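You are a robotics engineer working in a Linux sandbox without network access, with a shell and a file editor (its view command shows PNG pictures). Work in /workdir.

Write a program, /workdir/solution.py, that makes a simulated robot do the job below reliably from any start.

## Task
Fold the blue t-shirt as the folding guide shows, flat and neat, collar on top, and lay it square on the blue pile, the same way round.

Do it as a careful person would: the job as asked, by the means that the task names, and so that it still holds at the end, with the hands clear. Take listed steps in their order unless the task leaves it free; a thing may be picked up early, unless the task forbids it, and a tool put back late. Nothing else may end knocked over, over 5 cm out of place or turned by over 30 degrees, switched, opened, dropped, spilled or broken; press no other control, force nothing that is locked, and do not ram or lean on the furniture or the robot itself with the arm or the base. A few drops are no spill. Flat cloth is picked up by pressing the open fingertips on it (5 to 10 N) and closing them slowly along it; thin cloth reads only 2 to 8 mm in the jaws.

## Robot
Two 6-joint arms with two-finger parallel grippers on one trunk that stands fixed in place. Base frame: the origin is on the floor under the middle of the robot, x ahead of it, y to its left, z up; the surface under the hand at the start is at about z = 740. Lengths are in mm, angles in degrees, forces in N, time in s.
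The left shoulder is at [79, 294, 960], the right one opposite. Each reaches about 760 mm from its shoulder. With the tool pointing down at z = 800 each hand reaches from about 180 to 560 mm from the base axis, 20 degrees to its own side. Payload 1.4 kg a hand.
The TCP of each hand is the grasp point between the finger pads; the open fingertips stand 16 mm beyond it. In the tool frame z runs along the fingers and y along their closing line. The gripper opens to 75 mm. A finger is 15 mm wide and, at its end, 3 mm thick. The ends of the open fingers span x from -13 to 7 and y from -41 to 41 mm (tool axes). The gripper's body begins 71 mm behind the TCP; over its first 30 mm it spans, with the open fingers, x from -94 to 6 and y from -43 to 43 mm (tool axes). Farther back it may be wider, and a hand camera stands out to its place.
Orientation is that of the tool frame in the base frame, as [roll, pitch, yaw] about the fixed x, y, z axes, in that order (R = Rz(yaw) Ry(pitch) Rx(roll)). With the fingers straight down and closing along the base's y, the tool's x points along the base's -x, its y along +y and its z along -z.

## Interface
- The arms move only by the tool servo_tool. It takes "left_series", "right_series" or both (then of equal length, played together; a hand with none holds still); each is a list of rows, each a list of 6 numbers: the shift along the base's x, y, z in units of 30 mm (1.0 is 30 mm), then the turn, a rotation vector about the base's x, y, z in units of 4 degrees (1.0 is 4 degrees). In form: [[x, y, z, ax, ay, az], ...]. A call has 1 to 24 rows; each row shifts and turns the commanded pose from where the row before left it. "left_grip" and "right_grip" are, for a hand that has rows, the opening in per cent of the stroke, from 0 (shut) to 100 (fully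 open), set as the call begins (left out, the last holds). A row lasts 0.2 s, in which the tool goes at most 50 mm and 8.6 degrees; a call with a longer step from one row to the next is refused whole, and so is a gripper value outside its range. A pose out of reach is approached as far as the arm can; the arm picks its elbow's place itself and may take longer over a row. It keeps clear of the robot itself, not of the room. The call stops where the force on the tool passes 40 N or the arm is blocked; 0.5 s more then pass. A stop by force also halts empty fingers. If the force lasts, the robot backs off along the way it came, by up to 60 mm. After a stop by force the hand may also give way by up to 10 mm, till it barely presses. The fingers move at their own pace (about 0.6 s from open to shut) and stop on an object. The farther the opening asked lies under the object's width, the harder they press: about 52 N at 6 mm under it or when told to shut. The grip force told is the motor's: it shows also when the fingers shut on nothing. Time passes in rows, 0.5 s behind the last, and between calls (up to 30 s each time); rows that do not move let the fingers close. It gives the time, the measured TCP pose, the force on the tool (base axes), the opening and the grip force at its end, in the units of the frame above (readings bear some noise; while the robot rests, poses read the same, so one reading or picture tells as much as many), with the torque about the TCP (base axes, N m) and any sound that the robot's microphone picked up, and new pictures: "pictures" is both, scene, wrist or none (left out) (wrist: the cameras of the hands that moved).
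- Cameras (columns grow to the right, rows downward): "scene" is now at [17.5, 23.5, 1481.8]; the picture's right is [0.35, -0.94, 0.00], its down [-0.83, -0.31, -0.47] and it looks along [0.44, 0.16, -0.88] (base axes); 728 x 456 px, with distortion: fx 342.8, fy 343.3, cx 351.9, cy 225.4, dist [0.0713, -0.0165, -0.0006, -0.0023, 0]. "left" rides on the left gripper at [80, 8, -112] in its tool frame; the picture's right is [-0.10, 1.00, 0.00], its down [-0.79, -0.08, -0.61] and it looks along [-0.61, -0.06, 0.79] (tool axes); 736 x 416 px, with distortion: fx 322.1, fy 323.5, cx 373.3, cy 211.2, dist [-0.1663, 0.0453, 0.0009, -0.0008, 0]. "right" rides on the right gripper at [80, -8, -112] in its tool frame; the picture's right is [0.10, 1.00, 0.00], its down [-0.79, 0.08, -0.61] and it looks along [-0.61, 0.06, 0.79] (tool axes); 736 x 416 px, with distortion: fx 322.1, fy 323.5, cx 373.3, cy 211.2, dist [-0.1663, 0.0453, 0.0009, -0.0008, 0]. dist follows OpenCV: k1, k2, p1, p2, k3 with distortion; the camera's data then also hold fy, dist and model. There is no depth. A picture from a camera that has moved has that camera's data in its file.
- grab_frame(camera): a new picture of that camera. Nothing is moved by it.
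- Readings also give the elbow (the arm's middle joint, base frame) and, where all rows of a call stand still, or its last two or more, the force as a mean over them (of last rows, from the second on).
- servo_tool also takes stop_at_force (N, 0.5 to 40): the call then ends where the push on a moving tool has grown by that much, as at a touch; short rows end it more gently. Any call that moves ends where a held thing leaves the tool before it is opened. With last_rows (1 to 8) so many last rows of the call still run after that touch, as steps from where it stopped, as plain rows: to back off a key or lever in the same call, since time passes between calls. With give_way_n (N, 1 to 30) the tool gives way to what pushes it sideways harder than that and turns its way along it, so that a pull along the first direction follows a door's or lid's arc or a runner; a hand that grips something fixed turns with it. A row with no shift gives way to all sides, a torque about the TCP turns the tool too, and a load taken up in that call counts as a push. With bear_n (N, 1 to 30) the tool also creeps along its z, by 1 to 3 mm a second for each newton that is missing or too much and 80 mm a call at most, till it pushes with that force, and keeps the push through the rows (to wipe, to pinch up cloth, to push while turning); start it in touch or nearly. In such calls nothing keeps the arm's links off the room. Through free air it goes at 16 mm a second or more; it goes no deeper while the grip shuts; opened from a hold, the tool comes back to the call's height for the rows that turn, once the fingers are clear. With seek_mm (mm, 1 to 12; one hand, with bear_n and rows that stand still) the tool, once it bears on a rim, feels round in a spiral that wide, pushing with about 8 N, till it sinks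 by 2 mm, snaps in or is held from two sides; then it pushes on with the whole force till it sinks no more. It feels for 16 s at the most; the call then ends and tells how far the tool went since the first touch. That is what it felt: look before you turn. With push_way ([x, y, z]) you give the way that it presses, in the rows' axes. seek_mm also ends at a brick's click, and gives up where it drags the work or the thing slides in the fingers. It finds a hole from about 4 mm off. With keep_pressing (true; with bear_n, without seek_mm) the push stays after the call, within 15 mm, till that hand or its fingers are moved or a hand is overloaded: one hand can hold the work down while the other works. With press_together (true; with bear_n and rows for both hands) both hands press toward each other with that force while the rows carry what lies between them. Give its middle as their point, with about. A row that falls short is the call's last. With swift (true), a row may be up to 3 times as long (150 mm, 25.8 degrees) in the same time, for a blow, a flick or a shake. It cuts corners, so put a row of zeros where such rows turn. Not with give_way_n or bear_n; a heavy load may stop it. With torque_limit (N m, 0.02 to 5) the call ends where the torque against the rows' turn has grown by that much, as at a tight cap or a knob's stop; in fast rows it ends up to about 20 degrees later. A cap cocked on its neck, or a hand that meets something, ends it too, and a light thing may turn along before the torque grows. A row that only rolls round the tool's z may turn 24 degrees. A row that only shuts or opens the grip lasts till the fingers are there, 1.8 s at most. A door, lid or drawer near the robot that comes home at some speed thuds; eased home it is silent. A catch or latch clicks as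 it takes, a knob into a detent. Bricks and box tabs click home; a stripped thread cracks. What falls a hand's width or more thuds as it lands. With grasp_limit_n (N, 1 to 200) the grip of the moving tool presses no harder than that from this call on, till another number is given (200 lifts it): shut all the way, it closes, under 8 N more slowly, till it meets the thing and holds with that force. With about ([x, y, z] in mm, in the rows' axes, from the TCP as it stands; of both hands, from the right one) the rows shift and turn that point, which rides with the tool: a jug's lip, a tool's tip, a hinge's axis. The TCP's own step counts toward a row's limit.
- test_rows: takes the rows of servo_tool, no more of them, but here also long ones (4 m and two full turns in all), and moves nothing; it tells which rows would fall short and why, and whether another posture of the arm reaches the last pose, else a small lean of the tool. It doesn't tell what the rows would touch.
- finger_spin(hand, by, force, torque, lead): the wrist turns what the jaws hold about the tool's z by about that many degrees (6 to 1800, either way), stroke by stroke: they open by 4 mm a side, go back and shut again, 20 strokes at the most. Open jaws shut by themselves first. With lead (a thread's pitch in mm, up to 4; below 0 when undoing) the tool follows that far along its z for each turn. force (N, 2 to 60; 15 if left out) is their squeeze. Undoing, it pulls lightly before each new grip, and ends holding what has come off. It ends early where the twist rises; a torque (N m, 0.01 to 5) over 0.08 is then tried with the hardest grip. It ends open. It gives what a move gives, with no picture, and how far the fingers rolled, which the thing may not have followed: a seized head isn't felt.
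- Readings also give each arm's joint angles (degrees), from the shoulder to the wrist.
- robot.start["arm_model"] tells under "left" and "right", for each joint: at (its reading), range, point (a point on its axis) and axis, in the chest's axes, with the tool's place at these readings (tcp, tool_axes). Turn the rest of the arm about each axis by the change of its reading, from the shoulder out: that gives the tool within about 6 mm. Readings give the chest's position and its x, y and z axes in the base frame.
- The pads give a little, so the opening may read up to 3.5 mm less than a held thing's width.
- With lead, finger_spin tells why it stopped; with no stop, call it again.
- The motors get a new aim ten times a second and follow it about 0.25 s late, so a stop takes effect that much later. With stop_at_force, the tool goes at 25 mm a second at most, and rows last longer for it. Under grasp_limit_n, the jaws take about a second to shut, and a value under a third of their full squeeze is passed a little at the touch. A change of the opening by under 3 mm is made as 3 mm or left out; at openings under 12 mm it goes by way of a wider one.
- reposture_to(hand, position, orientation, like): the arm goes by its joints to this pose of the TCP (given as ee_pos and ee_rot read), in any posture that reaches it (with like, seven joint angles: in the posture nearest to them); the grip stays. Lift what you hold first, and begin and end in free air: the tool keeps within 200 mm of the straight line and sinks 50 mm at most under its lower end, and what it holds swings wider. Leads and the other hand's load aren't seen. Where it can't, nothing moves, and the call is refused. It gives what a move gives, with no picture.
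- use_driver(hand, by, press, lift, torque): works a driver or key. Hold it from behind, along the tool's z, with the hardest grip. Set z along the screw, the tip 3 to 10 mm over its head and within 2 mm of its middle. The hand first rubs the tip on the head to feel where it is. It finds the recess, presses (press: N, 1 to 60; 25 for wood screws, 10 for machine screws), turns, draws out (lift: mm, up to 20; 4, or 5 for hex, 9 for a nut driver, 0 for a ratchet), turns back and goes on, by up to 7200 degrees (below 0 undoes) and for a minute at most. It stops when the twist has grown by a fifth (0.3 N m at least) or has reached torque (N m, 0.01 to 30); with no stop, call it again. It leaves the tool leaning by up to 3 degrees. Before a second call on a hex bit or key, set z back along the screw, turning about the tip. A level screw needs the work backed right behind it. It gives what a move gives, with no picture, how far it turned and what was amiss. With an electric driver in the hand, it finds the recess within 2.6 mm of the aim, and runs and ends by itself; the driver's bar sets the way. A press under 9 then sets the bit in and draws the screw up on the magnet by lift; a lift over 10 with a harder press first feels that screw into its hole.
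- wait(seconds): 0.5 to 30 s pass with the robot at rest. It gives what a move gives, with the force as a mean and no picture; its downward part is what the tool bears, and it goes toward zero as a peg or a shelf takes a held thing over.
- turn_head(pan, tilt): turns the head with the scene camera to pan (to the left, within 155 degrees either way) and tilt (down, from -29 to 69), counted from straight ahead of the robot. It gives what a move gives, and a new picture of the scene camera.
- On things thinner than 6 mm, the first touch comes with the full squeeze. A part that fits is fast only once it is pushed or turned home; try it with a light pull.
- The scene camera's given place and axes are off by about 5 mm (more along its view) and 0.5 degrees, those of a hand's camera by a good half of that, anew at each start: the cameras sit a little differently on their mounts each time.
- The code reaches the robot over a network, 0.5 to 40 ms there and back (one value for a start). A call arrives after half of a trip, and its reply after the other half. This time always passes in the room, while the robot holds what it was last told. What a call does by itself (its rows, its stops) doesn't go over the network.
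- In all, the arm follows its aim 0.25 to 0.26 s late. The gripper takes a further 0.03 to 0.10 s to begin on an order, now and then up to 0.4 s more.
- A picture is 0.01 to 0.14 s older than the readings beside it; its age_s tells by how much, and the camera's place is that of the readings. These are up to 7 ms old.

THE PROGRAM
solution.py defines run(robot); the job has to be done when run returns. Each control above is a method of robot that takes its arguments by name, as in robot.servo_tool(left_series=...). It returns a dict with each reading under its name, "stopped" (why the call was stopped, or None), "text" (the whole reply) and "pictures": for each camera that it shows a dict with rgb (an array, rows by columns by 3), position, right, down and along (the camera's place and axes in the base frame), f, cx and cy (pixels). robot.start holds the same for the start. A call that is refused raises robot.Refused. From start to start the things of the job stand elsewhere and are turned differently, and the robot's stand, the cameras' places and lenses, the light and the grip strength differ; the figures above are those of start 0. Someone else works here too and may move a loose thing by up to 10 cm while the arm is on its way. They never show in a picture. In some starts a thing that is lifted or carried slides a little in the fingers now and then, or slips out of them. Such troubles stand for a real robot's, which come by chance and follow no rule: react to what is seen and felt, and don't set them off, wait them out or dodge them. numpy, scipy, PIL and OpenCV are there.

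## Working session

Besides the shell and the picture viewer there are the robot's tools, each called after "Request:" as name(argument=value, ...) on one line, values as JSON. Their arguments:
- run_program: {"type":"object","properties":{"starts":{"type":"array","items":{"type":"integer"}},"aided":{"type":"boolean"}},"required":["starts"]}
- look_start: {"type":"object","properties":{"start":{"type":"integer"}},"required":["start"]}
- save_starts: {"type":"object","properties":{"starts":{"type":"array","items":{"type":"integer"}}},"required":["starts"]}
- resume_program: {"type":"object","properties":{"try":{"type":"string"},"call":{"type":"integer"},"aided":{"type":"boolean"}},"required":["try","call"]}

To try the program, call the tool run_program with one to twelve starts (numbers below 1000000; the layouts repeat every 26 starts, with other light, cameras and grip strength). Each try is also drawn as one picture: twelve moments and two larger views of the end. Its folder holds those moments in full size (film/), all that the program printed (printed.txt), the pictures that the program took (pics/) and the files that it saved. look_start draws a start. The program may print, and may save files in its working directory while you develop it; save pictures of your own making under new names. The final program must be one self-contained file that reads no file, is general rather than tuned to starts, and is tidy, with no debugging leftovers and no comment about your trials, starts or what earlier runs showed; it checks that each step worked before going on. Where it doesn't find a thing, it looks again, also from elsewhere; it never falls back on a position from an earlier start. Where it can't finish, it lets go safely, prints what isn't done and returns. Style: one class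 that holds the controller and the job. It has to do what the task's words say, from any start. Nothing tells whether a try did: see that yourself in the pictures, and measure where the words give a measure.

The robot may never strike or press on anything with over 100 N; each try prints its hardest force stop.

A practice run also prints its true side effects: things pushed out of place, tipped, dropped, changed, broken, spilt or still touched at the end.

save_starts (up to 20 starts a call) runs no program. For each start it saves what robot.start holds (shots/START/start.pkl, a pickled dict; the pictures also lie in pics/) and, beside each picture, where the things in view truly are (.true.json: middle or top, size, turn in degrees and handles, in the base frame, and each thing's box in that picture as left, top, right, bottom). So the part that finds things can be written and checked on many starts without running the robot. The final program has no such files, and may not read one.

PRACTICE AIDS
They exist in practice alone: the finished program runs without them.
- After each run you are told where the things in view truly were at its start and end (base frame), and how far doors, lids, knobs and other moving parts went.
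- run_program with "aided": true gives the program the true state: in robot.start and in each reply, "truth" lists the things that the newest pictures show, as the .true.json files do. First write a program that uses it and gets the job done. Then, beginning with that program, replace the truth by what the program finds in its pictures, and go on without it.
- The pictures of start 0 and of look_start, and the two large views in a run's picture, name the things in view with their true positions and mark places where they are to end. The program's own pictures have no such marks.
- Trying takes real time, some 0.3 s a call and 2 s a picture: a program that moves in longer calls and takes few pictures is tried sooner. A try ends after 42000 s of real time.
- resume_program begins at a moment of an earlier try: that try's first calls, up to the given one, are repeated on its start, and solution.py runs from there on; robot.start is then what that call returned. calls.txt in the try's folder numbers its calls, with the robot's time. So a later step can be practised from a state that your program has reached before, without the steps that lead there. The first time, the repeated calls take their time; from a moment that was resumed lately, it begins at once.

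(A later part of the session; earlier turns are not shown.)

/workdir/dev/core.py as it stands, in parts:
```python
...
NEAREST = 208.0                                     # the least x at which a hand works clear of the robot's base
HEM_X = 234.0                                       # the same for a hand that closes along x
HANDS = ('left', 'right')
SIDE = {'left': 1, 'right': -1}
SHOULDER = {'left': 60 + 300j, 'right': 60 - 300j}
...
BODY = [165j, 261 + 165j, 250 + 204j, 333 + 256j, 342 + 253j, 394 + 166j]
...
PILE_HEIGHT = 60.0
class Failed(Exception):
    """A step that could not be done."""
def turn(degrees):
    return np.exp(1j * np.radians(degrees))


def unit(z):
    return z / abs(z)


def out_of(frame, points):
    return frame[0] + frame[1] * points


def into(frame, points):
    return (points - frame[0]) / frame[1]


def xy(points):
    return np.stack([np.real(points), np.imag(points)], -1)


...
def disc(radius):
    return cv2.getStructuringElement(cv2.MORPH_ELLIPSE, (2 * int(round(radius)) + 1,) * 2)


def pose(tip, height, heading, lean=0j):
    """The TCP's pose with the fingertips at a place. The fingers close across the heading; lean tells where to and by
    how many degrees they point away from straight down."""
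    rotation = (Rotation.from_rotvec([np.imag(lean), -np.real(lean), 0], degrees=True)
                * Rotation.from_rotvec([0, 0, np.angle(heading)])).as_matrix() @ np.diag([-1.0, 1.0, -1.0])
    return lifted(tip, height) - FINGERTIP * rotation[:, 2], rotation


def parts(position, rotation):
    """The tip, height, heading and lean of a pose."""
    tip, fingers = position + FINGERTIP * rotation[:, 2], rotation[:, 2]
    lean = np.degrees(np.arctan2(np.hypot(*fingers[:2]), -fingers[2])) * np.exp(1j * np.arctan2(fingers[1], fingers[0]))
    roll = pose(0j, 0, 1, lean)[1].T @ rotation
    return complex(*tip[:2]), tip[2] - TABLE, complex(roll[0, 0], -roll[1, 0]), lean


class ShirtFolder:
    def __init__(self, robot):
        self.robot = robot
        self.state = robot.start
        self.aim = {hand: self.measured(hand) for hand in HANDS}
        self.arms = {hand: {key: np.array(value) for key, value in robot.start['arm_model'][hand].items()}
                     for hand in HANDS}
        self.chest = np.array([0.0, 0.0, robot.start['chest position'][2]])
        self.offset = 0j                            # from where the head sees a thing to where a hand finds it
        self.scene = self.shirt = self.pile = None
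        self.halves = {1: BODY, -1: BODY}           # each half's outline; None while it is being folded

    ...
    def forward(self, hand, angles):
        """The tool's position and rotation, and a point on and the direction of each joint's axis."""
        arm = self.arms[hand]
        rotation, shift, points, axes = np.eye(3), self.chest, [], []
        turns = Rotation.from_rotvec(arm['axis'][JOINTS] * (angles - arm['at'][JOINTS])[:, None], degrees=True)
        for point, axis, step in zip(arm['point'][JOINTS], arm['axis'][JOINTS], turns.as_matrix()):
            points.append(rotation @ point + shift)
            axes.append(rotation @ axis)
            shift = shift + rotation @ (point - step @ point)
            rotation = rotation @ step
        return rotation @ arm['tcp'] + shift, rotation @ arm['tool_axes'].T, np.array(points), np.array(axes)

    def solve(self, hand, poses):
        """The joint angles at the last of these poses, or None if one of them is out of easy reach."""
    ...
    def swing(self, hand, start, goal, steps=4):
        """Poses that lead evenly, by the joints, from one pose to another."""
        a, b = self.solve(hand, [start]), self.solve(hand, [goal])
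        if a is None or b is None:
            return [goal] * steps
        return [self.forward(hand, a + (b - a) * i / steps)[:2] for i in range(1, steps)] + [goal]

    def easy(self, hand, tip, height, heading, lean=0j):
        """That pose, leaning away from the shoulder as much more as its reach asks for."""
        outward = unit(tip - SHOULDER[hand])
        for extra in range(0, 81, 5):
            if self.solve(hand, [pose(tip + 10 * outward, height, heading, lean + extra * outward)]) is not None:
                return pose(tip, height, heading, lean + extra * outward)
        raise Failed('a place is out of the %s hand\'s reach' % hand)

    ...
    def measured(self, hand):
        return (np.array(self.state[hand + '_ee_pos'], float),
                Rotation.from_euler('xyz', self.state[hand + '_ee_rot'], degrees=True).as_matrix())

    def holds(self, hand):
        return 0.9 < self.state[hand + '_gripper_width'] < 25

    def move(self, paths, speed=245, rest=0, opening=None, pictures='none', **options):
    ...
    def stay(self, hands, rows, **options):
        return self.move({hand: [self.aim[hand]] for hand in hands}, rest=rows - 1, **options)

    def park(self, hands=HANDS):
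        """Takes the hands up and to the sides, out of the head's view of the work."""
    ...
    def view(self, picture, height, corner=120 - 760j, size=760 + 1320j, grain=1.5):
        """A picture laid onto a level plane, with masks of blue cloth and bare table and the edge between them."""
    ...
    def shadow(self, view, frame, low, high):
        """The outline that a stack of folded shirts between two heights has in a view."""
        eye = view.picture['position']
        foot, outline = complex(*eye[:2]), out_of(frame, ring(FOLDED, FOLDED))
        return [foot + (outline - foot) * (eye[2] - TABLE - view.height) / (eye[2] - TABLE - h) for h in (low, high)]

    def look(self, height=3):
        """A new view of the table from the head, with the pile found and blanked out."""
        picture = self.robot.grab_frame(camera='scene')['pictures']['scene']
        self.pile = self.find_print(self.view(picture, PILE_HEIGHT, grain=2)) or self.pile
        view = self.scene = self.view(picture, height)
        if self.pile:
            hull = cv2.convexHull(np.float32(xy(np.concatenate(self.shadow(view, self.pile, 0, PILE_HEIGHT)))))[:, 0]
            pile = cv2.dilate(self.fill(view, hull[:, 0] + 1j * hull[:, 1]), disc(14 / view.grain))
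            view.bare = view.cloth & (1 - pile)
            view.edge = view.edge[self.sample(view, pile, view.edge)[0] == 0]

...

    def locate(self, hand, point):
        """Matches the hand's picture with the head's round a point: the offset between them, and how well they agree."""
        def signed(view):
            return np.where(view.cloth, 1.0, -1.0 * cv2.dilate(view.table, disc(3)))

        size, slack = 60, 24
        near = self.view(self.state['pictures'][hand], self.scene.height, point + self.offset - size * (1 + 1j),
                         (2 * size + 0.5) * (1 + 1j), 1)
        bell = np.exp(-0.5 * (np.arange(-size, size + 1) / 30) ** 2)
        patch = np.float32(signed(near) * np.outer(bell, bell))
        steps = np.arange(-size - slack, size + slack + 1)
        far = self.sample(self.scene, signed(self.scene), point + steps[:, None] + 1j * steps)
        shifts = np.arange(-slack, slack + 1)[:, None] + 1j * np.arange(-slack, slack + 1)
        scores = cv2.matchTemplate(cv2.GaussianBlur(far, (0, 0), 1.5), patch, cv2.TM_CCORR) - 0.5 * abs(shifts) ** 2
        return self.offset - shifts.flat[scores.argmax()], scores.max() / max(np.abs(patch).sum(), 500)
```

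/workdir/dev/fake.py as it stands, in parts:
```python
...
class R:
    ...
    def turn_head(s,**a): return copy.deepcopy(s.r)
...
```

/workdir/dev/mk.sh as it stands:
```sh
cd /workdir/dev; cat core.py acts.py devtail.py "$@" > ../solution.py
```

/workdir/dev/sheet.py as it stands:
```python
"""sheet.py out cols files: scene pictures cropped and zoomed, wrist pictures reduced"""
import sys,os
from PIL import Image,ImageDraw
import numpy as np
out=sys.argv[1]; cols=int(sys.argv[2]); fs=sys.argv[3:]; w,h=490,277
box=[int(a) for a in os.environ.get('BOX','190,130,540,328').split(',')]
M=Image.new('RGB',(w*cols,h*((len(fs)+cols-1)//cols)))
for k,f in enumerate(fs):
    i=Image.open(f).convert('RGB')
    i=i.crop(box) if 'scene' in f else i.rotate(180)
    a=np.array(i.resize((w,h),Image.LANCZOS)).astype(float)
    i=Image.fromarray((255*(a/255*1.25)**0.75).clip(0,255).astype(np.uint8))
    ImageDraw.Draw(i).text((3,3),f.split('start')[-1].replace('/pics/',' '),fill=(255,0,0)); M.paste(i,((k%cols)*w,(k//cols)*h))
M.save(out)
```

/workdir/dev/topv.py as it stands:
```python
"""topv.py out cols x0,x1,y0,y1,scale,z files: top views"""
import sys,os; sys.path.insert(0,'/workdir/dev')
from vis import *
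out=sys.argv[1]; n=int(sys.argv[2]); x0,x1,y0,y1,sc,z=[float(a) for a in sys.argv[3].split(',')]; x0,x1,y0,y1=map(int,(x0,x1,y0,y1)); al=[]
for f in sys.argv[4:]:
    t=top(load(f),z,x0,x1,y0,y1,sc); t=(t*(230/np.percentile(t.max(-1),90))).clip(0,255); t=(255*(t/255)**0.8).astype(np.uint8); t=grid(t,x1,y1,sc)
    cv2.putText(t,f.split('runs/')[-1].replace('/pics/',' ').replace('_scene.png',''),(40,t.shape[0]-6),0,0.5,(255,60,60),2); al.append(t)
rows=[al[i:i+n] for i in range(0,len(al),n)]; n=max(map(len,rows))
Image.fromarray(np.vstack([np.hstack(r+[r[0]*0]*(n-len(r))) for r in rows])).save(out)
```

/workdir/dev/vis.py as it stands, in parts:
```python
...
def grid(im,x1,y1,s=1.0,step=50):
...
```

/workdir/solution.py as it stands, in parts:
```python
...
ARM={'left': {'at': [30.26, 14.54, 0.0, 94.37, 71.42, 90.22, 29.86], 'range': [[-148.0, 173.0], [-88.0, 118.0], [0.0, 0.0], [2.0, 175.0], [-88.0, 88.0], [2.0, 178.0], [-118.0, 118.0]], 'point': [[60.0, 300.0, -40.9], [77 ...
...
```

```bash
cd /workdir; for d in runs/051_*; do echo $d; grep -E "look|push|^pile|shift_pile|short|stopped" $d/log.txt | sed 's/look.*PILE/look/; s/GUIDE.*//' | cut -c1-150; done; python3 dev/sheet.py /tmp/b.png 3 $(for d in runs/051_*; do ls $d/pics/*scene.png | sed -n '3,5p'; done)
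```

```text
runs/051_start19
3 look [([329.0, -523.0], -119.0), ([327.0, -528.0], -118.0), ([334.0, -524.0], -121.0)] 
pile (327-528j) -28
push (-0-1j) 12 0.2 150 42
4 shift_pile r t 7.6 [ 302.3 -661.3  866.9] off [-0.9  1.1  0.9] F [-3.1, 4.7, 0.9] cop - w 75.0  real 13 
5 shift_pile r t 12.6 [ 372.4 -493.8  873.7] off [-3.  -0.4 -2.2] F [-0.2, 0.3, -2.1] cop - w 75.0  real 27 
7 look [([335.0, -389.0], -88.0), ([341.0, -390.0], -86.0), ([350.0, -389.0], -87.0)] 
pile (334-393j) 3
pile (334-393j) 3
push 1j 6 -0.2 135 -13
8 shift_pile r t 18.9 [ 340.4 -257.7  867.9] off [0.2 4.8 2. ] F [-0.4, -0.3, 0.8] cop - w 75.0  real 38 
9 shift_pile r t 23.7 [ 384.4 -425.5  877. ] off [2.  0.4 1.1] F [0.5, -0.4, -1.4] cop - w 75.0  real 52 
11 look [([318.0, -512.0], -117.0), ([319.0, -516.0], -115.0), ([327.0, -519.0], -114.0)] 
pile (317-516j) -27
runs/051_start22
3 look [([465.0, -432.0], -125.0), ([462.0, -436.0], -124.0), ([470.0, -435.0], -127.0)] 
pile (457-433j) -36
push 1 -24 0.2 170 -28
4 shift_pile r t 7.3 [ 556.4 -541.3  865.3] off [ 1.1 -0.3  0.6] F [-5.7, 2.9, -1.1] cop - w 75.0  real 12 
5 shift_pile r t 12.4 [ 468.6 -351.7  872.5] off [ 0.  -1.2 -3.4] F [-0.7, -0.2, -0.3] cop - w 75.0  real 29 
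7 look [([337.0, -328.0], -90.0), ([345.0, -332.0], -89.0), ([349.0, -327.0], -91.0)] 
pile (330-330j) 2
push (-0-1j) -24 0.15 60 -25
8 shift_pile r t 17.6 [ 308.5 -461.6  866.1] off [-1.1 -0.9  0.2] F [1.3, -2.5, -0.7] cop - w 75.0  real 39 
9 shift_pile r t 21.3 [ 346.7 -392.7  873.1] off [ 0.6 -0.3 -2.8] F [-0.4, 0.7, -0.5] cop - w 75.0  real 54 
11 look [([350.0, -276.0], -80.0), ([358.0, -277.0], -79.0), ([360.0, -275.0], -82.0)] 
pile (344-276j) 9
pile (344-276j) 9
push 1j 24 0.0 195 42
12 shift_pile r t 27.8 [ 279.1 -154.4  865.7] off [-2.  -0.2 -0.2] F [0.3, 0.3, 0.1] cop - w 75.0  real 65 
13 shift_pile r t 32.7 [ 389.4 -328.7  873.4] off [-1.1  1.2 -2.5] F [-0.4, -0.2, -1.9] cop - w 75.0  real 96 
15 look [([398.0, -433.0], -87.0), ([407.0, -431.0], -85.0), ([408.0, -431.0], -87.0)] 
pile (390-432j) 3
push (-0-1j) -24 -0.2 55 -64
16 shift_pile r t 39.1 [ 331.8 -565.6  866. ] off [-1.9  0.6  0.1] F [-1.1, 1.6, 0.0] cop - w 75.0  real 105 
17 shift_pile r t 42.9 [ 332.9 -491.5  873.6] off [-2.3 -0.8 -2.3] F [0.4, 0.4, -1.8] cop - w 75.0  real 116 
19 look [([414.0, -388.0], -98.0), ([419.0, -395.0], -96.0), ([419.0, -396.0], -98.0)] 
pile (407-389j) -9
push 1j 24 -0.2 65 19
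20 shift_pile r t 50.2 [ 406.4 -256.6  866.4] off [-0.6  0.1  0.5] F [0.4, 0.2, 1.3] cop - w 75.0  real 127 
21 shift_pile r t 54.1 [ 442.  -336.3  872.5] off [ 0.1  0.2 -3.4] F [-0.3, -0.1, -0.9] cop - w 75.0  real 136 
23 look [([406.0, -435.0], -116.0), ([409.0, -439.0], -114.0), ([409.0, -437.0], -116.0)] 
pile (398-436j) -27
push (-0-1j) -24 -0.15 55 -59
24 shift_pile r t 60.5 [ 284.8 -524.9  865. ] off [-2.   0.2 -0.9] F [1.8, -3.9, -1.4] cop - w 75.0  real 147 
25 shift_pile r t 64.2 [ 327.  -466.6  875.1] off [-0.8 -0.4 -0.8] F [0.9, 0.0, -1.8] cop - w 75.0  real 156 
27 look [([442.0, -408.0], -123.0), ([444.0, -409.0], -121.0), ([443.0, -408.0], -123.0)] 
pile (434-409j) -33
push 1j 0 0.0 10 0
28 shift_pile r t 71.1 [ 503.4 -300.1  867.2] off [-0.9  0.3  1.2] F [-4.5, -1.1, 0.5] cop - w 75.0  real 167 
29 shift_pile r t 74.4 [ 491.7 -319.4  873.5] off [-0.4  0.2 -2.5] F [2.2, -0.1, -1.7] cop - w 75.0  real 174 
31 look [([438.0, -414.0], -126.0), ([439.0, -415.0], -125.0), ([438.0, -415.0], -126.0)] 
pile (431-414j) -38
push (-0-1j) 0 0.0 10 0
32 shift_pile r t 81.3 [ 348.8 -516.7  867.3] off [-1.3 -0.5  1.4] F [-0.2, 0.2, 0.9] cop - w 75.0  real 186 
33 shift_pile r t 84.6 [ 362.9 -497.9  874.7] off [-1.5  0.3 -1.2] F [-0.2, -0.1, -1.8] cop - w 75.0  real 193 
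35 look [([442.0, -409.0], -129.0), ([442.0, -411.0], -127.0), ([441.0, -411.0], -129.0)] 
runs/051_start6
3 look [([490.0, -494.0], -93.0), ([493.0, -503.0], -92.0), ([499.0, -499.0], -94.0)] 
pile (502-491j) -2
push (-0-1j) 24 0.1 175 53
4 shift_pile r t 7.6 [ 540.5 -619.4  863.3] off [-2.1 -0.2 -1.1] F [4.6, -2.8, 0.0] cop - w 75.0  real 11 
5 shift_pile r t 12.5 [ 493.8 -439.   872.3] off [ 0.7 -0.3 -3.6] F [-0.9, 1.0, -1.8] cop - w 75.0  real 25 
7 look [([440.0, -335.0], -92.0), ([443.0, -343.0], -91.0), ([449.0, -346.0], -93.0)] 
pile (451-330j) -3
push 1j -24 0.2 35 -19
8 shift_pile r t 19.5 [ 475.1 -200.8  867.9] off [-0.8  0.3  2. ] F [-3.4, -1.5, 0.6] cop - w 75.0  real 37 
9 shift_pile r t 23.0 [ 447.4 -241.6  875.3] off [ 0.1  2.5 -0.6] F [-1.4, -0.5, -1.4] cop - w 75.0  real 45 
11 look [([433.0, -352.0], -93.0), ([438.0, -358.0], -91.0), ([446.0, -359.0], -93.0)] 
pile (444-348j) -3
pile (444-348j) -3
push 1j 24 0.0 155 42
12 shift_pile r t 30.9 [ 408.7 -215.9  868.3] off [ 0.6 -0.5  2.4] F [-3.1, -1.2, -0.7] cop - w 75.0  real 57 
13 shift_pile r t 35.8 [ 462.9 -371.7  875.4] off [-1.4  0.9 -0.5] F [-0.6, -0.4, -1.4] cop - w 75.0  real 73 
15 look [([438.0, -474.0], -100.0), ([442.0, -485.0], -99.0), ([449.0, -484.0], -98.0)] 
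pile (449-472j) -9
push 1j 24 0.15 45 59
16 shift_pile r t 44.2 [ 412.4 -334.   867.6] off [-0.  -0.2  1.7] F [0.1, 0.0, 1.5] cop - w 75.0  real 88 
17 shift_pile r t 47.9 [ 410.3 -391.6  874.8] off [ 0.5  3.3 -1.1] F [-1.4, -0.3, -2.0] cop - w 75.0  real 97 
19 look [([437.0, -504.0], -100.0), ([441.0, -515.0], -98.0), ([447.0, -514.0], -97.0)] 
pile (448-502j) -9
push (-0-1j) -24 0.15 40 -25
20 shift_pile r t 55.7 [ 399.3 -626.6  867.9] off [-1.2 -1.9  2.1] F [1.3, -2.2, -0.3] cop - w 75.0  real 108 
21 shift_pile r t 59.2 [ 435.  -580.8  873.5] off [ 0.8  0.5 -2.3] F [0.4, 0.4, -0.9] cop - w 75.0  real 115 
23 look [([451.0, -477.0], -98.0), ([455.0, -486.0], -96.0), ([461.0, -486.0], -96.0)] 
pile (462-474j) -9
push 1j 24 0.2 30 64
24 shift_pile r t 66.0 [ 419.9 -334.5  866.7] off [2.  0.9 0.8] F [1.6, 0.1, 0.0] cop - w 75.0  real 127 
25 shift_pile r t 69.5 [ 412.7 -379.5  875. ] off [ 0.2  2.7 -0.9] F [1.1, -1.0, -0.8] cop - w 75.0  real 134 
27 look [([451.0, -491.0], -96.0), ([455.0, -499.0], -95.0), ([461.0, -499.0], -95.0)] 
pile (462-490j) -4
push (-0-1j) 0 0.0 10 0
28 shift_pile r t 76.3 [ 447.3 -615.1  864.5] off [-2.6  2.2 -1. ] F [-2.2, 2.4, -0.2] cop - w 75.0  real 146 
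29 shift_pile r t 79.6 [ 454.8 -594.7  875.3] off [ 3.1  0.1 -0.3] F [3.9, -4.2, -0.1] cop - w 75.0  real 153 
31 look [([452.0, -485.0], -98.0), ([456.0, -494.0], -96.0), ([461.0, -494.0], -96.0)] 
pile (463-483j) -6
push 1j 24 0.15 25 59
32 shift_pile r t 86.4 [ 418.1 -346.8  866.5] off [-0.6  0.6  0.6] F [-0.8, -0.2, -0.4] cop - w 75.0  real 165 
33 shift_pile r t 89.9 [ 418.  -386.3  875. ] off [ 0.2  0.8 -0.9] F [0.3, 0.1, -1.8] cop - w 75.0  real 173 
35 look [([451.0, -497.0], -97.0), ([456.0, -505.0], -95.0), ([461.0, -505.0], -95.0)] 
```

```bash
cd /workdir; for d in runs/036_* runs/029_*; do echo $d $(grep -E "^shirt" $d/log.txt | tail -1 | cut -c1-150) $(grep "^packet" $d/log.txt | head -1); done; python3 dev/topv.py /tmp/b.png 6 200,720,-170,170,1.3,748 $(for d in runs/036_*; do n=$(grep -n HALVES $d/log.txt | cut -d: -f1); k=$(head -$n $d/log.txt | grep -c look); ls $d/pics/*scene.png | sed -n "$((k+2))p"; done)
```

```text
runs/036_start480 shirt (251+19j) 13.0 0.72 [75, 77, 78, 79, 78, 76, 74, 71, 64] [76, 78, 81, 82, 82, 81, 85, 93, 100]
runs/036_start492 shirt (239-14j) -0.3 0.76 [79, 79, 81, 83, 83, 83, 82, 78, 73] [73, 76, 79, 81, 84, 87, 88, 95, 92] packet (413-16j) -3.9 (209+171j)
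runs/036_start496 shirt (250-63j) 2.8 0.64 [78, 82, 85, 89, 91, 92, 89, 87, 80] [82, 84, 87, 90, 91, 91, 87, 87, 77]
runs/036_start519 shirt (242+31j) 2.6 0.75 [71, 78, 83, 89, 94, 96, 97, 99, 97] [81, 83, 84, 88, 88, 88, 82, 80, 88] packet (452+40j) 3.2 (215+183j)
runs/036_start541 shirt (250+6j) 5.5 0.74 [80, 84, 86, 90, 92, 95, 93, 93, 93] [74, 75, 75, 76, 74, 72, 80, 92, 92] packet (430+15j) 0.8 (210+179j)
runs/036_start586 shirt (243+133j) 0.2 0.71 [75, 78, 80, 82, 81, 79, 74, 76, 80] [84, 84, 86, 91, 92, 94, 99, 102, 108] packet (441+135j) -4.1 (204+185j)
runs/029_start336 shirt (218-10j) -1.7 0.82 [87, 89, 92, 93, 92, 90, 89, 86, 81] [92, 94, 94, 94, 95, 94, 92, 89, 86] packet (410-13j) -3.4 (211+187j)
runs/029_start359 shirt (250+10j) 5.1 0.88 [83, 87, 90, 93, 94, 96, 98, 100, 95] [76, 80, 83, 84, 85, 85, 81, 88, 93] packet (458+26j) 4.8 (209+185j)
runs/029_start373 shirt (265-64j) 2.5 0.75 [85, 86, 90, 91, 92, 90, 89, 85, 85] [85, 85, 88, 90, 89, 87, 89, 94, 87] packet (434-66j) 0.0 (203+179j)
runs/029_start415 shirt (205+15j) 7.6 0.95 [153, 156, 157, 158, 160, 204, 236, 238, 151] [164, 165, 164, 165, 165, 204, 236, 244, 158]
runs/029_start428 shirt (204+7j) 13.3 0.69 [88, 89, 89, 89, 86, 80, 78, 74, 68] [83, 85, 91, 93, 95, 96, 96, 92, 102]
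runs/029_start457 shirt (220-16j) 11.7 0.79 [72, 78, 82, 84, 86, 87, 87, 87, 83] [100, 102, 104, 102, 96, 92, 92, 97, 96]
```

View /tmp/b.png

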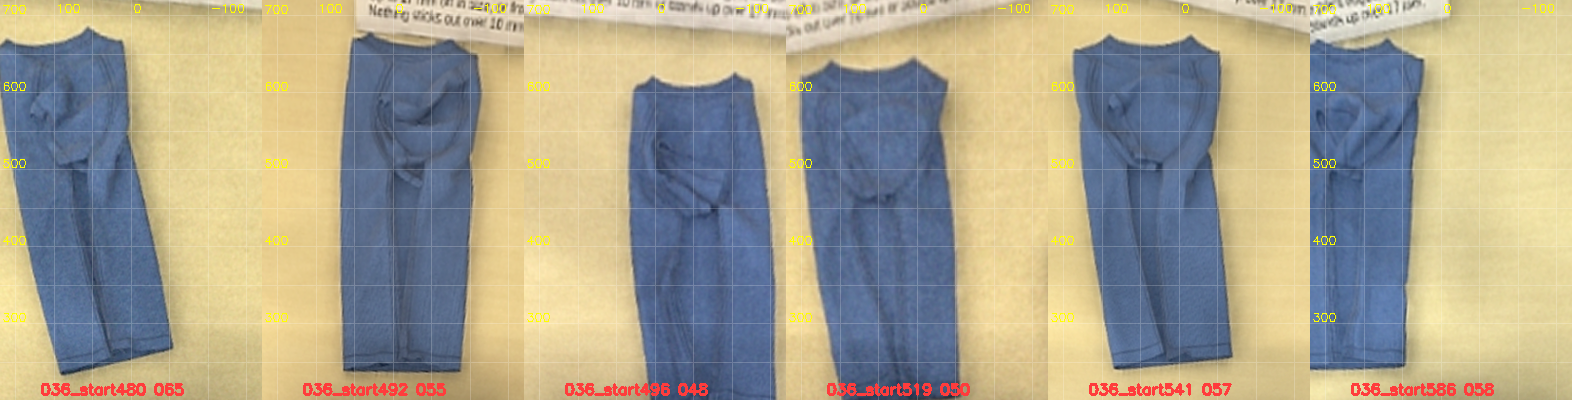

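```bash
cd /workdir; cp dev/acts.py dev/acts_v3.py; cp dev/core.py dev/core_v3.py; python3 - <<'E'
s=open('dev/core.py').read()
def rep(a,b):
    global s
    assert s.count(a)==1,a
    s=s.replace(a,b)
rep("""        self.aim = {hand: self.measured(hand) for hand in HANDS}
""","""        self.offset = {hand: np.zeros(3) for hand in HANDS}     # a hand's reading less its place as the head sees it
        self.aim = {hand: self.measured(hand) for hand in HANDS}
""")
rep("""        self.offset = 0j                            # from where the head sees a thing to where a hand finds it
        self.scene = self.shirt = self.pile = None
""","""        self.scene = self.shirt = self.packet = self.pile = None
        self.home = None                            # the pile's own place, once it has been moved
        self.pile_height = PILE_HEIGHT
""")
rep("np.eye(3), self.chest, [], []","np.eye(3), self.chest - self.offset[hand], [], []")
rep("(np.array(self.state[hand + '_ee_pos'], float),","(self.state[hand + '_ee_pos'] - self.offset[hand],")
rep("""    def holds(self, hand):
        return 0.9 < self.state[hand + '_gripper_width'] < 25
""","""    def correct(self, hand, error):
        self.offset[hand] = self.offset[hand] + error
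        self.aim[hand] = self.aim[hand][0] - error, self.aim[hand][1]

    def holds(self, hands, least=0.9):
        return all(least < self.state[hand + '_gripper_width'] < 20 for hand in hands)

    def shifted(self, hand, shift=0j, rise=0):
        return self.aim[hand][0] + np.r_[xy(shift), rise], self.aim[hand][1]
""")
rep("self.view(picture, PILE_HEIGHT, grain=2)","self.view(picture, self.pile_height, grain=2)")
rep("self.shadow(view, self.pile, 0, PILE_HEIGHT)","self.shadow(view, self.pile, 0, self.pile_height)")
rep('''    def locate(self, hand, point):
        """Matches the hand's picture with the head's round a point: the offset between them, and how well they agree."""''',
'''    def locate(self, hand, picture, point):
        """Matches a hand's picture with the head's round a point: the shift between them, and how well they agree."""''')
rep("""self.view(self.state['pictures'][hand], self.scene.height, point + self.offset - size * (1 + 1j),
                         (2 * size + 0.5) * (1 + 1j), 1)""","""self.view({**picture, 'position': picture['position'] - self.offset[hand]}, self.scene.height,
                         point - size * (1 + 1j), (2 * size + 0.5) * (1 + 1j), 1)""")
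rep("return self.offset - shifts.flat","return -shifts.flat")
open('dev/core.py','w').write(s)
E
cat > dev/acts.py <<'E'
    def see_shirt(self):
        """Finds the shirt and the pile, with the head turned another way if need be."""
        for pan, tilt in ((15, 55), (-30, 55), (0, 45), (-8, 62)):
            self.look()
            if self.pile and self.find_shirt() > 0.4:
                return
            self.state = self.robot.turn_head(pan=pan, tilt=tilt)
        raise Failed('the shirt or the pile is not to be seen')

    def rim(self, side):
        """The edge of one half of the shirt, in the shirt's frame and mirrored to the left."""
        points = into(self.shirt, self.scene.edge)
        points = points.real + 1j * side * points.imag
        return points[(points.real > -30) & (points.real < 440) & (points.imag > 40) & (points.imag < 290)]

    def on_shirt(self, side, point):
        return out_of(self.shirt, complex(point.real, side * point.imag))

    def see_packet(self, heading):
        """Finds the folded shirt on the table: its frame near a heading, its size, and its cloth in that frame."""
        self.look(4)
        count, labels, stats, _ = cv2.connectedComponentsWithStats(cv2.morphologyEx(self.scene.bare, cv2.MORPH_OPEN, disc(3)))
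        if count < 2:
            raise Failed('the folded shirt is not to be seen')
        cloth = self.scene.grid[labels == 1 + stats[1:, cv2.CC_STAT_AREA].argmax()]
        (x, y), _, angle = cv2.minAreaRect(np.float32(xy(cloth)))
        frame = complex(x, y), max(turn(angle + np.arange(4) * 90), key=lambda h: (h / heading).real)
        low, high = [complex(*np.percentile(xy(into(frame, cloth)), share, 0)) for share in (3, 97)]
        frame = out_of(frame, (low + high) / 2), frame[1]
        self.packet = SimpleNamespace(frame=frame, size=(high - low) / 0.94, cloth=into(frame, cloth))

    # ---- handling cloth ----

    def press(self, paths, force, **options):
        """Leads the hands through their poses while they bear down on what is under them."""
        done = self.move(paths, bear_n=force, push_way=[0, 0, -1], **options)
        for hand in paths:
            self.aim[hand] = self.shifted(hand, rise=self.measured(hand)[0][2] - self.aim[hand][0][2] - 4 * done)
        return done

    def touch(self, hands):
        """Lowers the hands, step by step, till they rest on what is under them."""
        for _ in range(14):
            loads = {hand: self.state[hand + '_ft_force'][2] for hand in hands}
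            hands = [hand for hand, load in loads.items() if not 5 < load < 18]
            if not hands:
                return True
            self.move({hand: [self.shifted(hand, rise=np.clip((loads[hand] - 11) / 3, -3, 1))] for hand in hands})
        return False

    def pinch(self, grips, bite, opening, tilt, thickness=3, force=8):
        """Pinches cloth by an edge: one finger pins it, bite away from the edge, and the other one comes in to it,
        kept low by the tilt. grips gives each hand's (edge, outward normal, heading, pitch). Gives the places that
        are pinned, or None if the cloth is not there as the head saw it."""
        def over(hand, height):
            edge, normal, heading, pitch = grips[hand]
            return pose(edge - normal * (bite - half.real), level + height, heading, pitch * heading - tilt * normal)

        half = opening / 2 * turn(tilt)
        level = max(half.imag + 1, thickness - half.imag)
        if not self.move({hand: self.swing(hand, self.aim[hand], self.easy(hand, *parts(*over(hand, 110)))) + [over(hand, 24)]
                          for hand in grips}, opening=opening, pictures='wrist'):
            return None
        pictures = self.state['pictures']
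        lags = {hand: (self.measured(hand)[0] - self.aim[hand][0]) * [0.5, 0.5, 1] for hand in grips}
        for touched in (False, True):               # the felt height of the table sharpens what the pictures tell
            found = {hand: self.locate(hand, pictures[hand], grip[0]) for hand, grip in grips.items()}
            if min(match for _, match in found.values()) < 0.75:
                return None
            for hand, (shift, _) in found.items():
                self.correct(hand, np.r_[xy(shift), 0])
            if touched and max(abs(shift) for shift, _ in found.values()) < 6:
                break
            paths = {hand: [self.shifted(hand, rise=16), over(hand, 16)] * touched for hand in grips}
            for hand in grips:
                position, rotation = over(hand, 3 if touched else 7)
                paths[hand].append((position - lags[hand], rotation))
            if not (self.move(paths, speed=100) and self.touch(grips)):
                return None
            for hand in grips:
                self.correct(hand, [0, 0, parts(*self.measured(hand))[1] - level])
        places = {hand: parts(*self.measured(hand))[0] - grip[1] * half.real for hand, grip in grips.items()}
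        paths = {hand: [self.shifted(hand, heading * 3 * (pitch < 0) - normal * half.real, -0.6 * half.imag)]
                 for hand, (_, normal, heading, pitch) in grips.items()}
        return places if self.press(paths, force, speed=40, opening=0, rest=1, grasp_limit_n=45) else None

    def let_go(self, hands):
        if self.holds(hands[:1], -1):
            self.stay(hands, 1, opening=30)
        self.move({hand: [self.easy(hand, *parts(*self.shifted(hand, rise=45)))] for hand in hands}, speed=100)
        self.park(hands)

    def slide(self, places, shift, opening):
        """Presses open fingertips on the cloth and draws it along the table."""
        paths = {}
        for hand, place in places.items():
            far = max(place, place + shift, key=lambda point: abs(point - SHOULDER[hand]))
            stance = parts(*self.easy(hand, far, 0, unit(far - SHOULDER[hand])))[2:]
            paths[hand] = self.swing(hand, self.aim[hand], self.easy(hand, place, 70, *stance)) + [pose(place, 11, *stance)]
        if self.move(paths, opening=opening) and self.touch(places):
            self.press({hand: [self.shifted(hand, shift)] for hand in places}, 6, speed=60)
        self.park(list(places))

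    def make_room(self, places, opening):
        """Draws the shirt away, by places near its shoulders, if its hem lies too near the robot's base."""
        for _ in range(3):
            short = HEM_X - min(self.on_shirt(side, 58j).real + self.offset[hand][0] for hand, side in SIDE.items())
            if short <= 0:
                return
            points = [out_of(self.shirt, place) for place in places]
            hands = HANDS if len(points) == 2 else [HANDS[int(points[0].imag < 0)]]
            self.slide(dict(zip(hands, points)), short + 8, opening)
            self.shirt = self.shirt[0] + short / 2, self.shirt[1]
            self.see_shirt()

    # ---- sides and sleeves in ----

    def turn_in(self, hand, edge, normal, goal, goal_normal, grip, arch, back=0):
        """Takes the cloth by an edge and lays that edge over to a goal, like a page."""
        place = edge - normal * (grip[0] - grip[1] / 2)
        heading, last = [1j * n * np.sign((1j * n).real) for n in (normal, goal_normal)]
        for pitch in (-float(np.interp(place.real, [200, 290], [18, 0])), 0, 10, 20, 30, 38):
            beyond = place + 25 * unit(place - SHOULDER[hand])
            if self.solve(hand, [pose(beyond, height, heading, pitch * heading) for height in (30, 0)]) is not None:
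                break
        else:
            raise Failed('the shirt lies out of the %s hand\'s reach' % hand)
        places = self.pinch({hand: (edge, normal, heading, pitch)}, *grip)
        if places is None or not self.holds([hand]):
            return self.let_go([hand])
        start = places[hand]
        end = out_of((goal, goal_normal), np.conj(into((edge, normal), start)))
        for extra in range(0, 71, 5):
            lean = min(pitch, 0) * last - back * goal_normal + extra * unit(end - SHOULDER[hand])
            drop = max(24, 40 - pose(end, 0, last, lean)[1][2] @ CAMERA)
            path = [pose(start + (end - start) * (0.35 * (1 - np.cos(np.pi * share)) + 0.3 * share),
                         arch * abs(end - start) / 2 * np.sin(np.pi * share) + drop * share,
                         heading * (last / heading) ** share, pitch * heading * (1 - share) + lean * share)
                    for share in np.arange(1, 11) / 10]
            away = pose(end + 15 * goal_normal, drop, last, lean)
            if self.solve(hand, path + [away]) is not None:
                break
        done = self.move({hand: path}, speed=200)
        self.stay([hand], 1, opening=22)
        if done:
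            self.move({hand: [away, self.easy(hand, end + 5 * goal_normal, drop + 56, last, lean)]}, speed=150)
        self.park([hand])

    def fold_corner(self, side):
        for grip in ((26, 40, 9), (35, 30, 0), (28, 42, 4), (40, 34, 0)):
            outward = 1j * side * self.shirt[1]
            tab = max(16, NEAREST - self.on_shirt(side, 165j).real, NEAREST - self.on_shirt(side, 30j).real)
            self.turn_in(HANDS[side < 0], self.on_shirt(side, tab + 165j), outward,
                         self.on_shirt(side, tab + 1j * (2 * HEM_CREASE - 165)), -outward, grip, 0.8, 10)
            self.halves[side] = None
            self.see_shirt()
            rim = self.rim(side)
            if rim.imag[rim.real < 40].max(initial=0) < 145:
                return
        raise Failed('the hem\'s corner cannot be folded in')

    def fold_sleeve(self, side):
        cuff = unit(BODY[2] - BODY[3])
        for grip in ((16, 28, 0), (18, 30, 0), (24, 38, 6), (35, 30, 0)):
            rim = self.rim(side)
            rim = rim[(rim.real > 170) & (rim.real < 400)]
            tip = rim[np.argmax(rim.imag + 0.15 * rim.real)]
            gap = abs(rim - tip)
            hem = rim[(gap > 18) & (gap < 80) & (rim.real < tip.real - 0.5 * gap)]
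            run = cuff * np.sqrt(unit(np.sum(((hem - hem.mean()) / cuff) ** 2)))
            edge = hem.mean() + run * (((tip - hem.mean()) / run).real + 35)
            goal = np.conj(338 + 256j + 35 * cuff) + 2j * SLEEVE_CREASE
            origin = self.on_shirt(side, 0j)
            self.turn_in(HANDS[side < 0], self.on_shirt(side, edge), self.on_shirt(side, -1j * run) - origin,
                         self.on_shirt(side, goal), self.on_shirt(side, np.conj(-1j * cuff)) - origin, grip, 0.9)
            self.see_shirt()
            rim = self.rim(side)
            if np.sum((rim.real > 170) & (rim.imag > 170)) < 15:
                rim = rim[(rim.real > 20) & (rim.real < 400)]
                slope, width = np.polyfit(rim.real, rim.imag, 1)
                self.halves[side] = [1j * width, 420 + 1j * (width + 420 * slope)]
                return
        raise Failed('a sleeve cannot be folded in')

    # ---- hem up to the collar ----

    def take_end(self, left, right, grip, least):
        """Pinches the near end of the cloth at two places. Gives their middle and half their distance, or None."""
        across = unit(left - right)
        pitch = 25 if abs(left - right) > 134 else 30
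        places = self.pinch({'left': (left, 1j * across, -across, pitch), 'right': (right, 1j * across, across, pitch)}, *grip)
        if places is None or not self.holds(HANDS, least):
            return self.let_go(HANDS)
        return (places['left'] + places['right']) / 2, abs(places['left'] - places['right']) / 2

    def carry(self, half, way, **options):
        """Moves the hands side by side. Each step of the way is (middle, heading, height, forward lean)."""
        if not self.move({hand: [self.easy(hand, middle + 1j * side * half * heading, height, -1j * side * heading,
                                           (lean - 30j * side) * heading) for middle, heading, height, lean in way]
                          for hand, side in SIDE.items()}, **{'speed': 150, **options}):
            raise Failed('the hands were stopped while carrying the shirt')

    def fold_hem(self):
        lift, drop = 200, 34
        for grip in ((24, 36, 6, 7), (28, 42, 9, 7), (34, 44, 3, 7)):
            held = self.take_end(*[self.on_shirt(side, 1j * max(self.halves[side][0].imag - 24, 54)) for side in (1, -1)], grip, 0.9)
            if held:
                break
            self.see_shirt()
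        else:
            raise Failed('the hem cannot be taken')
        (middle, half), heading = held, self.shirt[1]
        top = middle + (240 - middle.real) * heading
        self.carry(half, [(middle, heading, 70, 10), (top, heading, lift, 20)])
        self.look()
        cloth = into((top, heading), self.scene.grid[cv2.morphologyEx(self.scene.bare, cv2.MORPH_OPEN, disc(2)) > 0])
        origin = np.percentile(cloth.real[(abs(cloth.imag) < 130) & (cloth.real < 425)], 99.9) - 442
        fold, end = origin + 215, origin + HEM_END - grip[0]
        first, last = complex(-fold, lift), complex(end - fold, drop)
        spokes = [(first * (last / first) ** share, 20 - 40 * share) for share in np.arange(1, 9) / 8]
        self.carry(half, [(top + (fold + spoke.real) * heading, heading, spoke.imag, lean) for spoke, lean in spokes])
        self.stay(HANDS, 1, opening=24)
        self.carry(half, [(top + (end + 20) * heading, heading, drop, -20)])
        self.park()
        self.see_packet(heading)
        if abs(self.packet.size - PACKET) > 55:
            raise Failed('the hem did not come to lie at the collar')

    # ---- turn over, on the pile ----

    def turn_round(self, goal):
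        """Turns the folded shirt on the table, under the spread fingertips of the left hand, till it lies at a goal."""
        for _ in range(4):
            middle, heading = self.packet.frame
            angle = (np.angle(goal[1] / heading, deg=True) + 120) % 360 - 120
            if abs(angle) < 14 and abs(middle - goal[0]) < 45:
                return
            angle = min(angle + 15 * np.sign(angle), 215)
            first = unit((middle + goal[0]) / 2 - SHOULDER['left']) * turn(-angle / 2)
            above = self.easy('left', middle, 80, first)
            if self.move({'left': self.swing('left', self.aim['left'], above) + [pose(middle, 20, first)]}, opening=75) and self.touch(['left']):
                height = parts(*self.aim['left'])[1]
                self.press({'left': [pose(middle + (goal[0] - middle) * share, height, first * turn(angle * share))
                                     for share in np.arange(1, 13) / 12]}, 6)
            self.park(['left'])
            self.see_packet(goal[1])
        raise Failed('the folded shirt cannot be turned round')

    def plan_push(self, goal):
        """The right hand's poses for the one push on a side of the pile that brings it nearest to a goal."""
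        def after(way, bend, length):
            return out_of(self.pile, way * length * turn(bend * length / 2)), self.pile[1] * turn(bend * length)

        def miss(push):
            normal, slant, bend, length = push
            origin, heading = after(-normal * turn(slant), bend, length)
            return abs(origin - goal[0]) + 100 * abs(heading - goal[1]) + 0.3 * abs(slant) + 30 * abs(bend)

        def beside(frame, gap, height):
            tip, outward = out_of(frame, contact + gap * normal), normal * frame[1]
            if normal == -1:
                return pose(tip, height, -outward, -38 * outward)
            arm = tip - SHOULDER['right']
            return pose(tip, height, outward, np.interp(abs(arm) + 0.4 * height, [470, 600], [0, 28]) * unit(arm) - 6 * outward)

        kinds = product((1, 1j, -1, -1j), range(-12, 13, 4), np.linspace(-0.2, 0.2, 9))
        pushes = [min((kind + (length,) for length in range(15, most, 5)), key=miss) for kind, most in product(kinds, (130, 420))]
        for normal, slant, bend, length in sorted(pushes, key=miss):
            depth = abs(114 * normal.real + 94 * normal.imag)
            aside = 112 * bend + depth * np.tan(np.radians(slant))      # where the line of the push meets that side
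            contact = normal * complex(depth + 3, aside)
            frames = [after(-normal * turn(slant), bend, way) for way in np.linspace(0, length, 2 + length // 70)]
            path = ([beside(frames[0], 32, height) for height in (110, 12)] + [beside(frame, 0, 12) for frame in frames]
                    + [beside(frames[-1], 20, height) for height in (12, 120)])
            nearest = min((position + rotation @ corner)[0] for position, rotation in path for corner in (CAMERA, WRIST))
            if abs(aside) < 160 - depth and nearest > 232 and self.solve('right', path) is not None:
                return path
        raise Failed('the pile is out of reach')

    def shift_pile(self, goal, slack, most):
        """Pushes the pile along the table till it is within slack of a goal, or at the worst within most."""
        for allowed in np.linspace(slack, most, 6):
            if abs(self.pile[0] - goal[0]) < allowed and abs(np.angle(self.pile[1] / goal[1], deg=True)) < allowed / 2:
                return
            path = self.plan_push(goal)
            if self.move({'right': self.swing('right', self.aim['right'], path[0])}, opening=75):
                self.move({'right': path[1:]}, speed=110)
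            self.park(['right'])
            self.look()
        raise Failed('the pile cannot be pushed to its place')

    def take_shoulders(self):
        """Pinches the shoulders and the hem on them together. Gives the grips and the length from there to the fold."""
        for grip in ((62, 58, 12, 9, 10), (68, 60, 15, 9, 10), (72, 66, 10, 9, 10)):
            self.see_packet(self.packet.frame[1])
            frame, cloth, ends = self.packet.frame, self.packet.cloth, []
            for side in (-1, 1):
                across = side * max(np.max(side * cloth.imag[abs(cloth.real - 55) < 4]) - 26, 56)
                ends.append(complex(cloth.real[abs(cloth.imag - across - 5 * side) < 4].max(), across))
            end = np.real(ends).mean()
            held = self.take_end(*out_of(frame, end + 1j * np.imag(ends)), grip, 4.6)
            if held:
                return (*held, end - grip[0] - np.percentile(cloth.real, 1) - 4)
        raise Failed('the shoulders cannot be taken')

    def lay_on_pile(self):
        middle, half, length = self.take_shoulders()
        heading, half, top = -self.packet.frame[1], half + 2, PILE_HEIGHT + length + 35
        self.carry(half, [(middle + out * heading, heading, height, lean)
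                          for out, height, lean in ((0, 30, 10), (30, 100, 10), (80, 150, 5), (80, top, 0))])
        way = [(out_of(self.pile, out - 112), self.pile[1], PILE_HEIGHT + height, lean) for out, height, lean in (
            (-12, length + 35, 0), (-10, length + 12, 0), (5, length - 8, 0), (0.35 * length, 0.83 * length, -5),
            (0.68 * length, 0.63 * length, -12), (0.9 * length, 0.37 * length, -20), (length, 28, -25), (length + 70, 26, -25))]
        self.carry(half, way[:-1])
        self.stay(HANDS, 1, opening=32)
        self.carry(half, way[-1:], speed=90)        # the near fingers brush the collar flat
        self.park()
        under, self.pile_height = self.pile, PILE_HEIGHT + 22
        self.look()
        self.home = out_of(self.home, into(under, self.pile[0])), self.home[1] * self.pile[1] / under[1]

    def work(self):
        self.park()
        self.state = self.robot.turn_head(pan=-8, tilt=62)
        self.see_shirt()
        self.make_room([375 + 115j, 375 - 115j], 50)
        for side in (1, -1):
            self.fold_corner(side)
            self.fold_sleeve(side)
        self.make_room([385], 30)
        self.fold_hem()
        self.turn_round((np.clip(self.packet.frame[0].real, 400, 430) + 125j, -1 + 0j))
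        self.home = self.pile
        self.shift_pile((np.clip(self.pile[0].real - 50, 340, 400) - 140j, turn(8)), 35, 60)
        self.lay_on_pile()
        self.shift_pile(self.home, 20, 38)


E
cat > dev/devtail.py <<'E'
import os, sys, time, pickle
E
grep "^ARM=" solution.py >> dev/devtail.py; cat >> dev/devtail.py <<'E'
class Dev(ShirtFolder):
    shots={'pinch.press':'wrist','lay_on_pile.carry':'both'}
    def __init__(s,robot):
        robot.start.setdefault('arm_model',ARM); robot.start.setdefault('chest position',[0,0,960])
        super().__init__(robot); s.T0=time.time(); s.f=open('log.txt','w'); s.n=0
        s.start=int(os.getcwd().split('start')[-1].split('_')[0]) if 'start' in os.getcwd() else -1; s.v=s.start//26; s.k=int(os.path.basename(os.getcwd())[:3]) if os.path.basename(os.getcwd())[:3].isdigit() else 0
        class P:
            def __getattr__(_,name):
                def call(**a):
                    r=getattr(robot,name)(**a); s.n+=1
                    if name=='grab_frame' and r.get('truth'):
                        T=r['truth']; t=[x for x in T if x['name']=='blue t-shirt']
                        s.note(s.n,'look',{k:v for k,v in (t[0] if t else {}).items() if k in('centre','top_z','corners','own_corners','neck')},'PILE',[(x['centre'][:2],x['yaw']) for x in T if x['name'].startswith('folded')])
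                    return r
                return call
        s.robot=P()
        for name in ('make_room','fold_corner','fold_sleeve','fold_hem','turn_round','shift_pile','lay_on_pile'):
            def wrap(*a,name=name,f=getattr(s,name)):
                s.note('STAGE',name,'call',s.n,'real %.0f'%(time.time()-s.T0))
                pickle.dump({k:getattr(s,k) for k in ('offset','aim','shirt','packet','pile','home','pile_height','halves')},open('state_%03d.pkl'%s.n,'wb'))
                return f(*a)
            setattr(s,name,wrap)
    def note(s,*a): print(*a,file=s.f,flush=True)
    def profile(s,side):
        r=s.rim(side); return [int(r.imag[abs(r.real-u)<3].max(initial=0)) for u in (10,50,100,150,200,250,300,350,400)]
    def fr(s,f): return '%d,%d %.0fdeg'%(f[0].real,f[0].imag,np.angle(f[1],deg=True)) if f else None
    def look(s,*a): super().look(*a); s.note('pile',s.fr(s.pile))
    def find_shirt(s):
        r=super().find_shirt(); s.note('shirt',s.fr(s.shirt),round(r,2),s.shirt and (s.profile(1),s.profile(-1))); return r
    def see_packet(s,h): super().see_packet(h); s.note('packet',s.fr(s.packet.frame),np.round(s.packet.size))
    def locate(s,h,*a):
        r=super().locate(h,*a); s.note('locate',h,r[0],round(r[1],2),'offset',s.offset[h].round(1)); return r
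    def move(s,paths,**k):
        tag=sys._getframe(1).f_code.co_name
        if tag in('stay','press','carry'): tag=sys._getframe(2).f_code.co_name+'.'+tag
        if tag in s.shots: k['pictures']=s.shots[tag]
        ok=super().move(paths,**k); r=s.state
        for h in paths:
            p,R=s.measured(h)
            s.note(s.n,tag,h[0],'t',r['time_s'],p.round(1),'off',(p-paths[h][-1][0]).round(1),'F',r[h+'_ft_force'],'cop',s.cop(h),'w',r[h+'_gripper_width'],(r['stopped'] or '')[:110],r.get('sound') or '')
        for l in r['text'].split('\n'):
            if 'short' in l: s.note('   !',l)
        return ok
    def cop(s,h):
        p,R=s.measured(h); F=np.array(s.state[h+'_ft_force']); T=1000*np.array(s.state[h+'_wrist_torque'])-np.cross(16*R[:,2],F)
        return round(float((R.T@T)[0]/(R.T@F)[2])) if F[2]>4 else '-'
def inspect(b):
    Q=b.pile
    for back in (10,40,70):
        g=pose(out_of(Q,-back+0j),215,Q[1],(back-50)/2*Q[1])
        if b.solve('right',[g]) is not None: break
    b.move({'right':b.swing('right',b.aim['right'],g)},opening=75,pictures='wrist')
E
cat > dev/p4.py <<'E'
def run(robot):
    b=Dev(robot)
    try: b.work()
    except Failed as e: print('FAILED',e); b.note('FAILED',e); return
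    inspect(b)
E
cat > dev/dry.py <<'E'
def run(robot):
    b=Dev(robot); b.locate=lambda *a:(0j,1); b.park(); b.pile=(338-425j,turn(-8))
    def t(f,*a):
        try: f(*a)
        except Failed as e: print(e)
    if len(sys.argv)<3:
        b.see_shirt(); t(b.make_room,[375+115j,375-115j],50); t(b.fold_corner,1); t(b.fold_sleeve,1); t(b.fold_sleeve,-1); b.halves={1:[80j,420+90j],-1:[80j,420+90j]}; t(b.fold_hem)
    else:
        b.see_packet(1); t(b.turn_round,(400+125j,-1+0j)); b.home=b.pile; t(b.shift_pile,(340-140j,turn(8)),35,60); b.holds=lambda *a:True
        look=b.look
        def l(*a): look(*a); b.pile=(400-150j,turn(0))
        b.look=l; t(b.lay_on_pile)
E
sh dev/mk.sh p4.py dry.py; python3 dev/fake.py 24 | uniq; python3 dev/fake.py 0 | uniq; python3 dev/fake.py 24 /workdir/runs/038_start336/pics/093_scene.png | uniq;  sh dev/mk.sh p4.py
```

```text
the folded shirt cannot be turned roundTraceback (most recent call last):
  File "/workdir/dev/fake.py", line 31, in <module>
    r=R(); ns['run'](r); print('time',r.r['time_s'])
           ~~~~~~~~~^^^
  File "solution.py", line 765, in run
    b.see_shirt(); t(b.make_room,[375+115j,375-115j],50); t(b.fold_corner,1); t(b.fold_sleeve,1); t(b.fold_sleeve,-1); b.halves={1:[80j,420+90j],-1:[80j,420+90j]}; t(b.fold_hem)
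                                                          ~^^^^^^^^^^^^^^^^^
  File "solution.py", line 762, in t
    try: f(*a)
         ~^^^^
  File "solution.py", line 722, in wrap
    return f(*a)
  File "solution.py", line 515, in fold_corner
    self.on_shirt(side, tab + 1j * (2 * HEM_CREASE - 165)), -outward, grip, 0.8, 10)
                                        ^^^^^^^^^^
NameError: name 'HEM_CREASE' is not defined
Traceback (most recent call last):
  File "/workdir/dev/fake.py", line 31, in <module>
    r=R(); ns['run'](r); print('time',r.r['time_s'])
           ~~~~~~~~~^^^
  File "solution.py", line 765, in run
    b.see_shirt(); t(b.make_room,[375+115j,375-115j],50); t(b.fold_corner,1); t(b.fold_sleeve,1); t(b.fold_sleeve,-1); b.halves={1:[80j,420+90j],-1:[80j,420+90j]}; t(b.fold_hem)
    ~~~~~~~~~~~^^
  File "solution.py", line 369, in see_shirt
    raise Failed('the shirt or the pile is not to be seen')
Failed: the shirt or the pile is not to be seen
Traceback (most recent call last):
  File "/workdir/dev/fake.py", line 31, in <module>
    r=R(); ns['run'](r); print('time',r.r['time_s'])
           ~~~~~~~~~^^^
  File "solution.py", line 767, in run
    b.see_packet(1); t(b.turn_round,(400+125j,-1+0j)); b.home=b.pile; t(b.shift_pile,(340-140j,turn(8)),35,60); b.holds=lambda *a:True
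                                                                      ~^^^^^^^^^^^^^^^^^^^^^^^^^^^^^^^^^^^^^^^
  File "solution.py", line 762, in t
    try: f(*a)
         ~^^^^
  File "solution.py", line 722, in wrap
    return f(*a)
  File "solution.py", line 646, in shift_pile
    path = self.plan_push(goal)
  File "solution.py", line 636, in plan_push
    nearest = min((position + rotation @ corner)[0] for position, rotation in path for corner in (CAMERA, WRIST))
  File "solution.py", line 636, in <genexpr>
    nearest = min((position + rotation @ corner)[0] for position, rotation in path for corner in (CAMERA, WRIST))
                                                                                                  ^^^^^^
NameError: name 'CAMERA' is not defined
```

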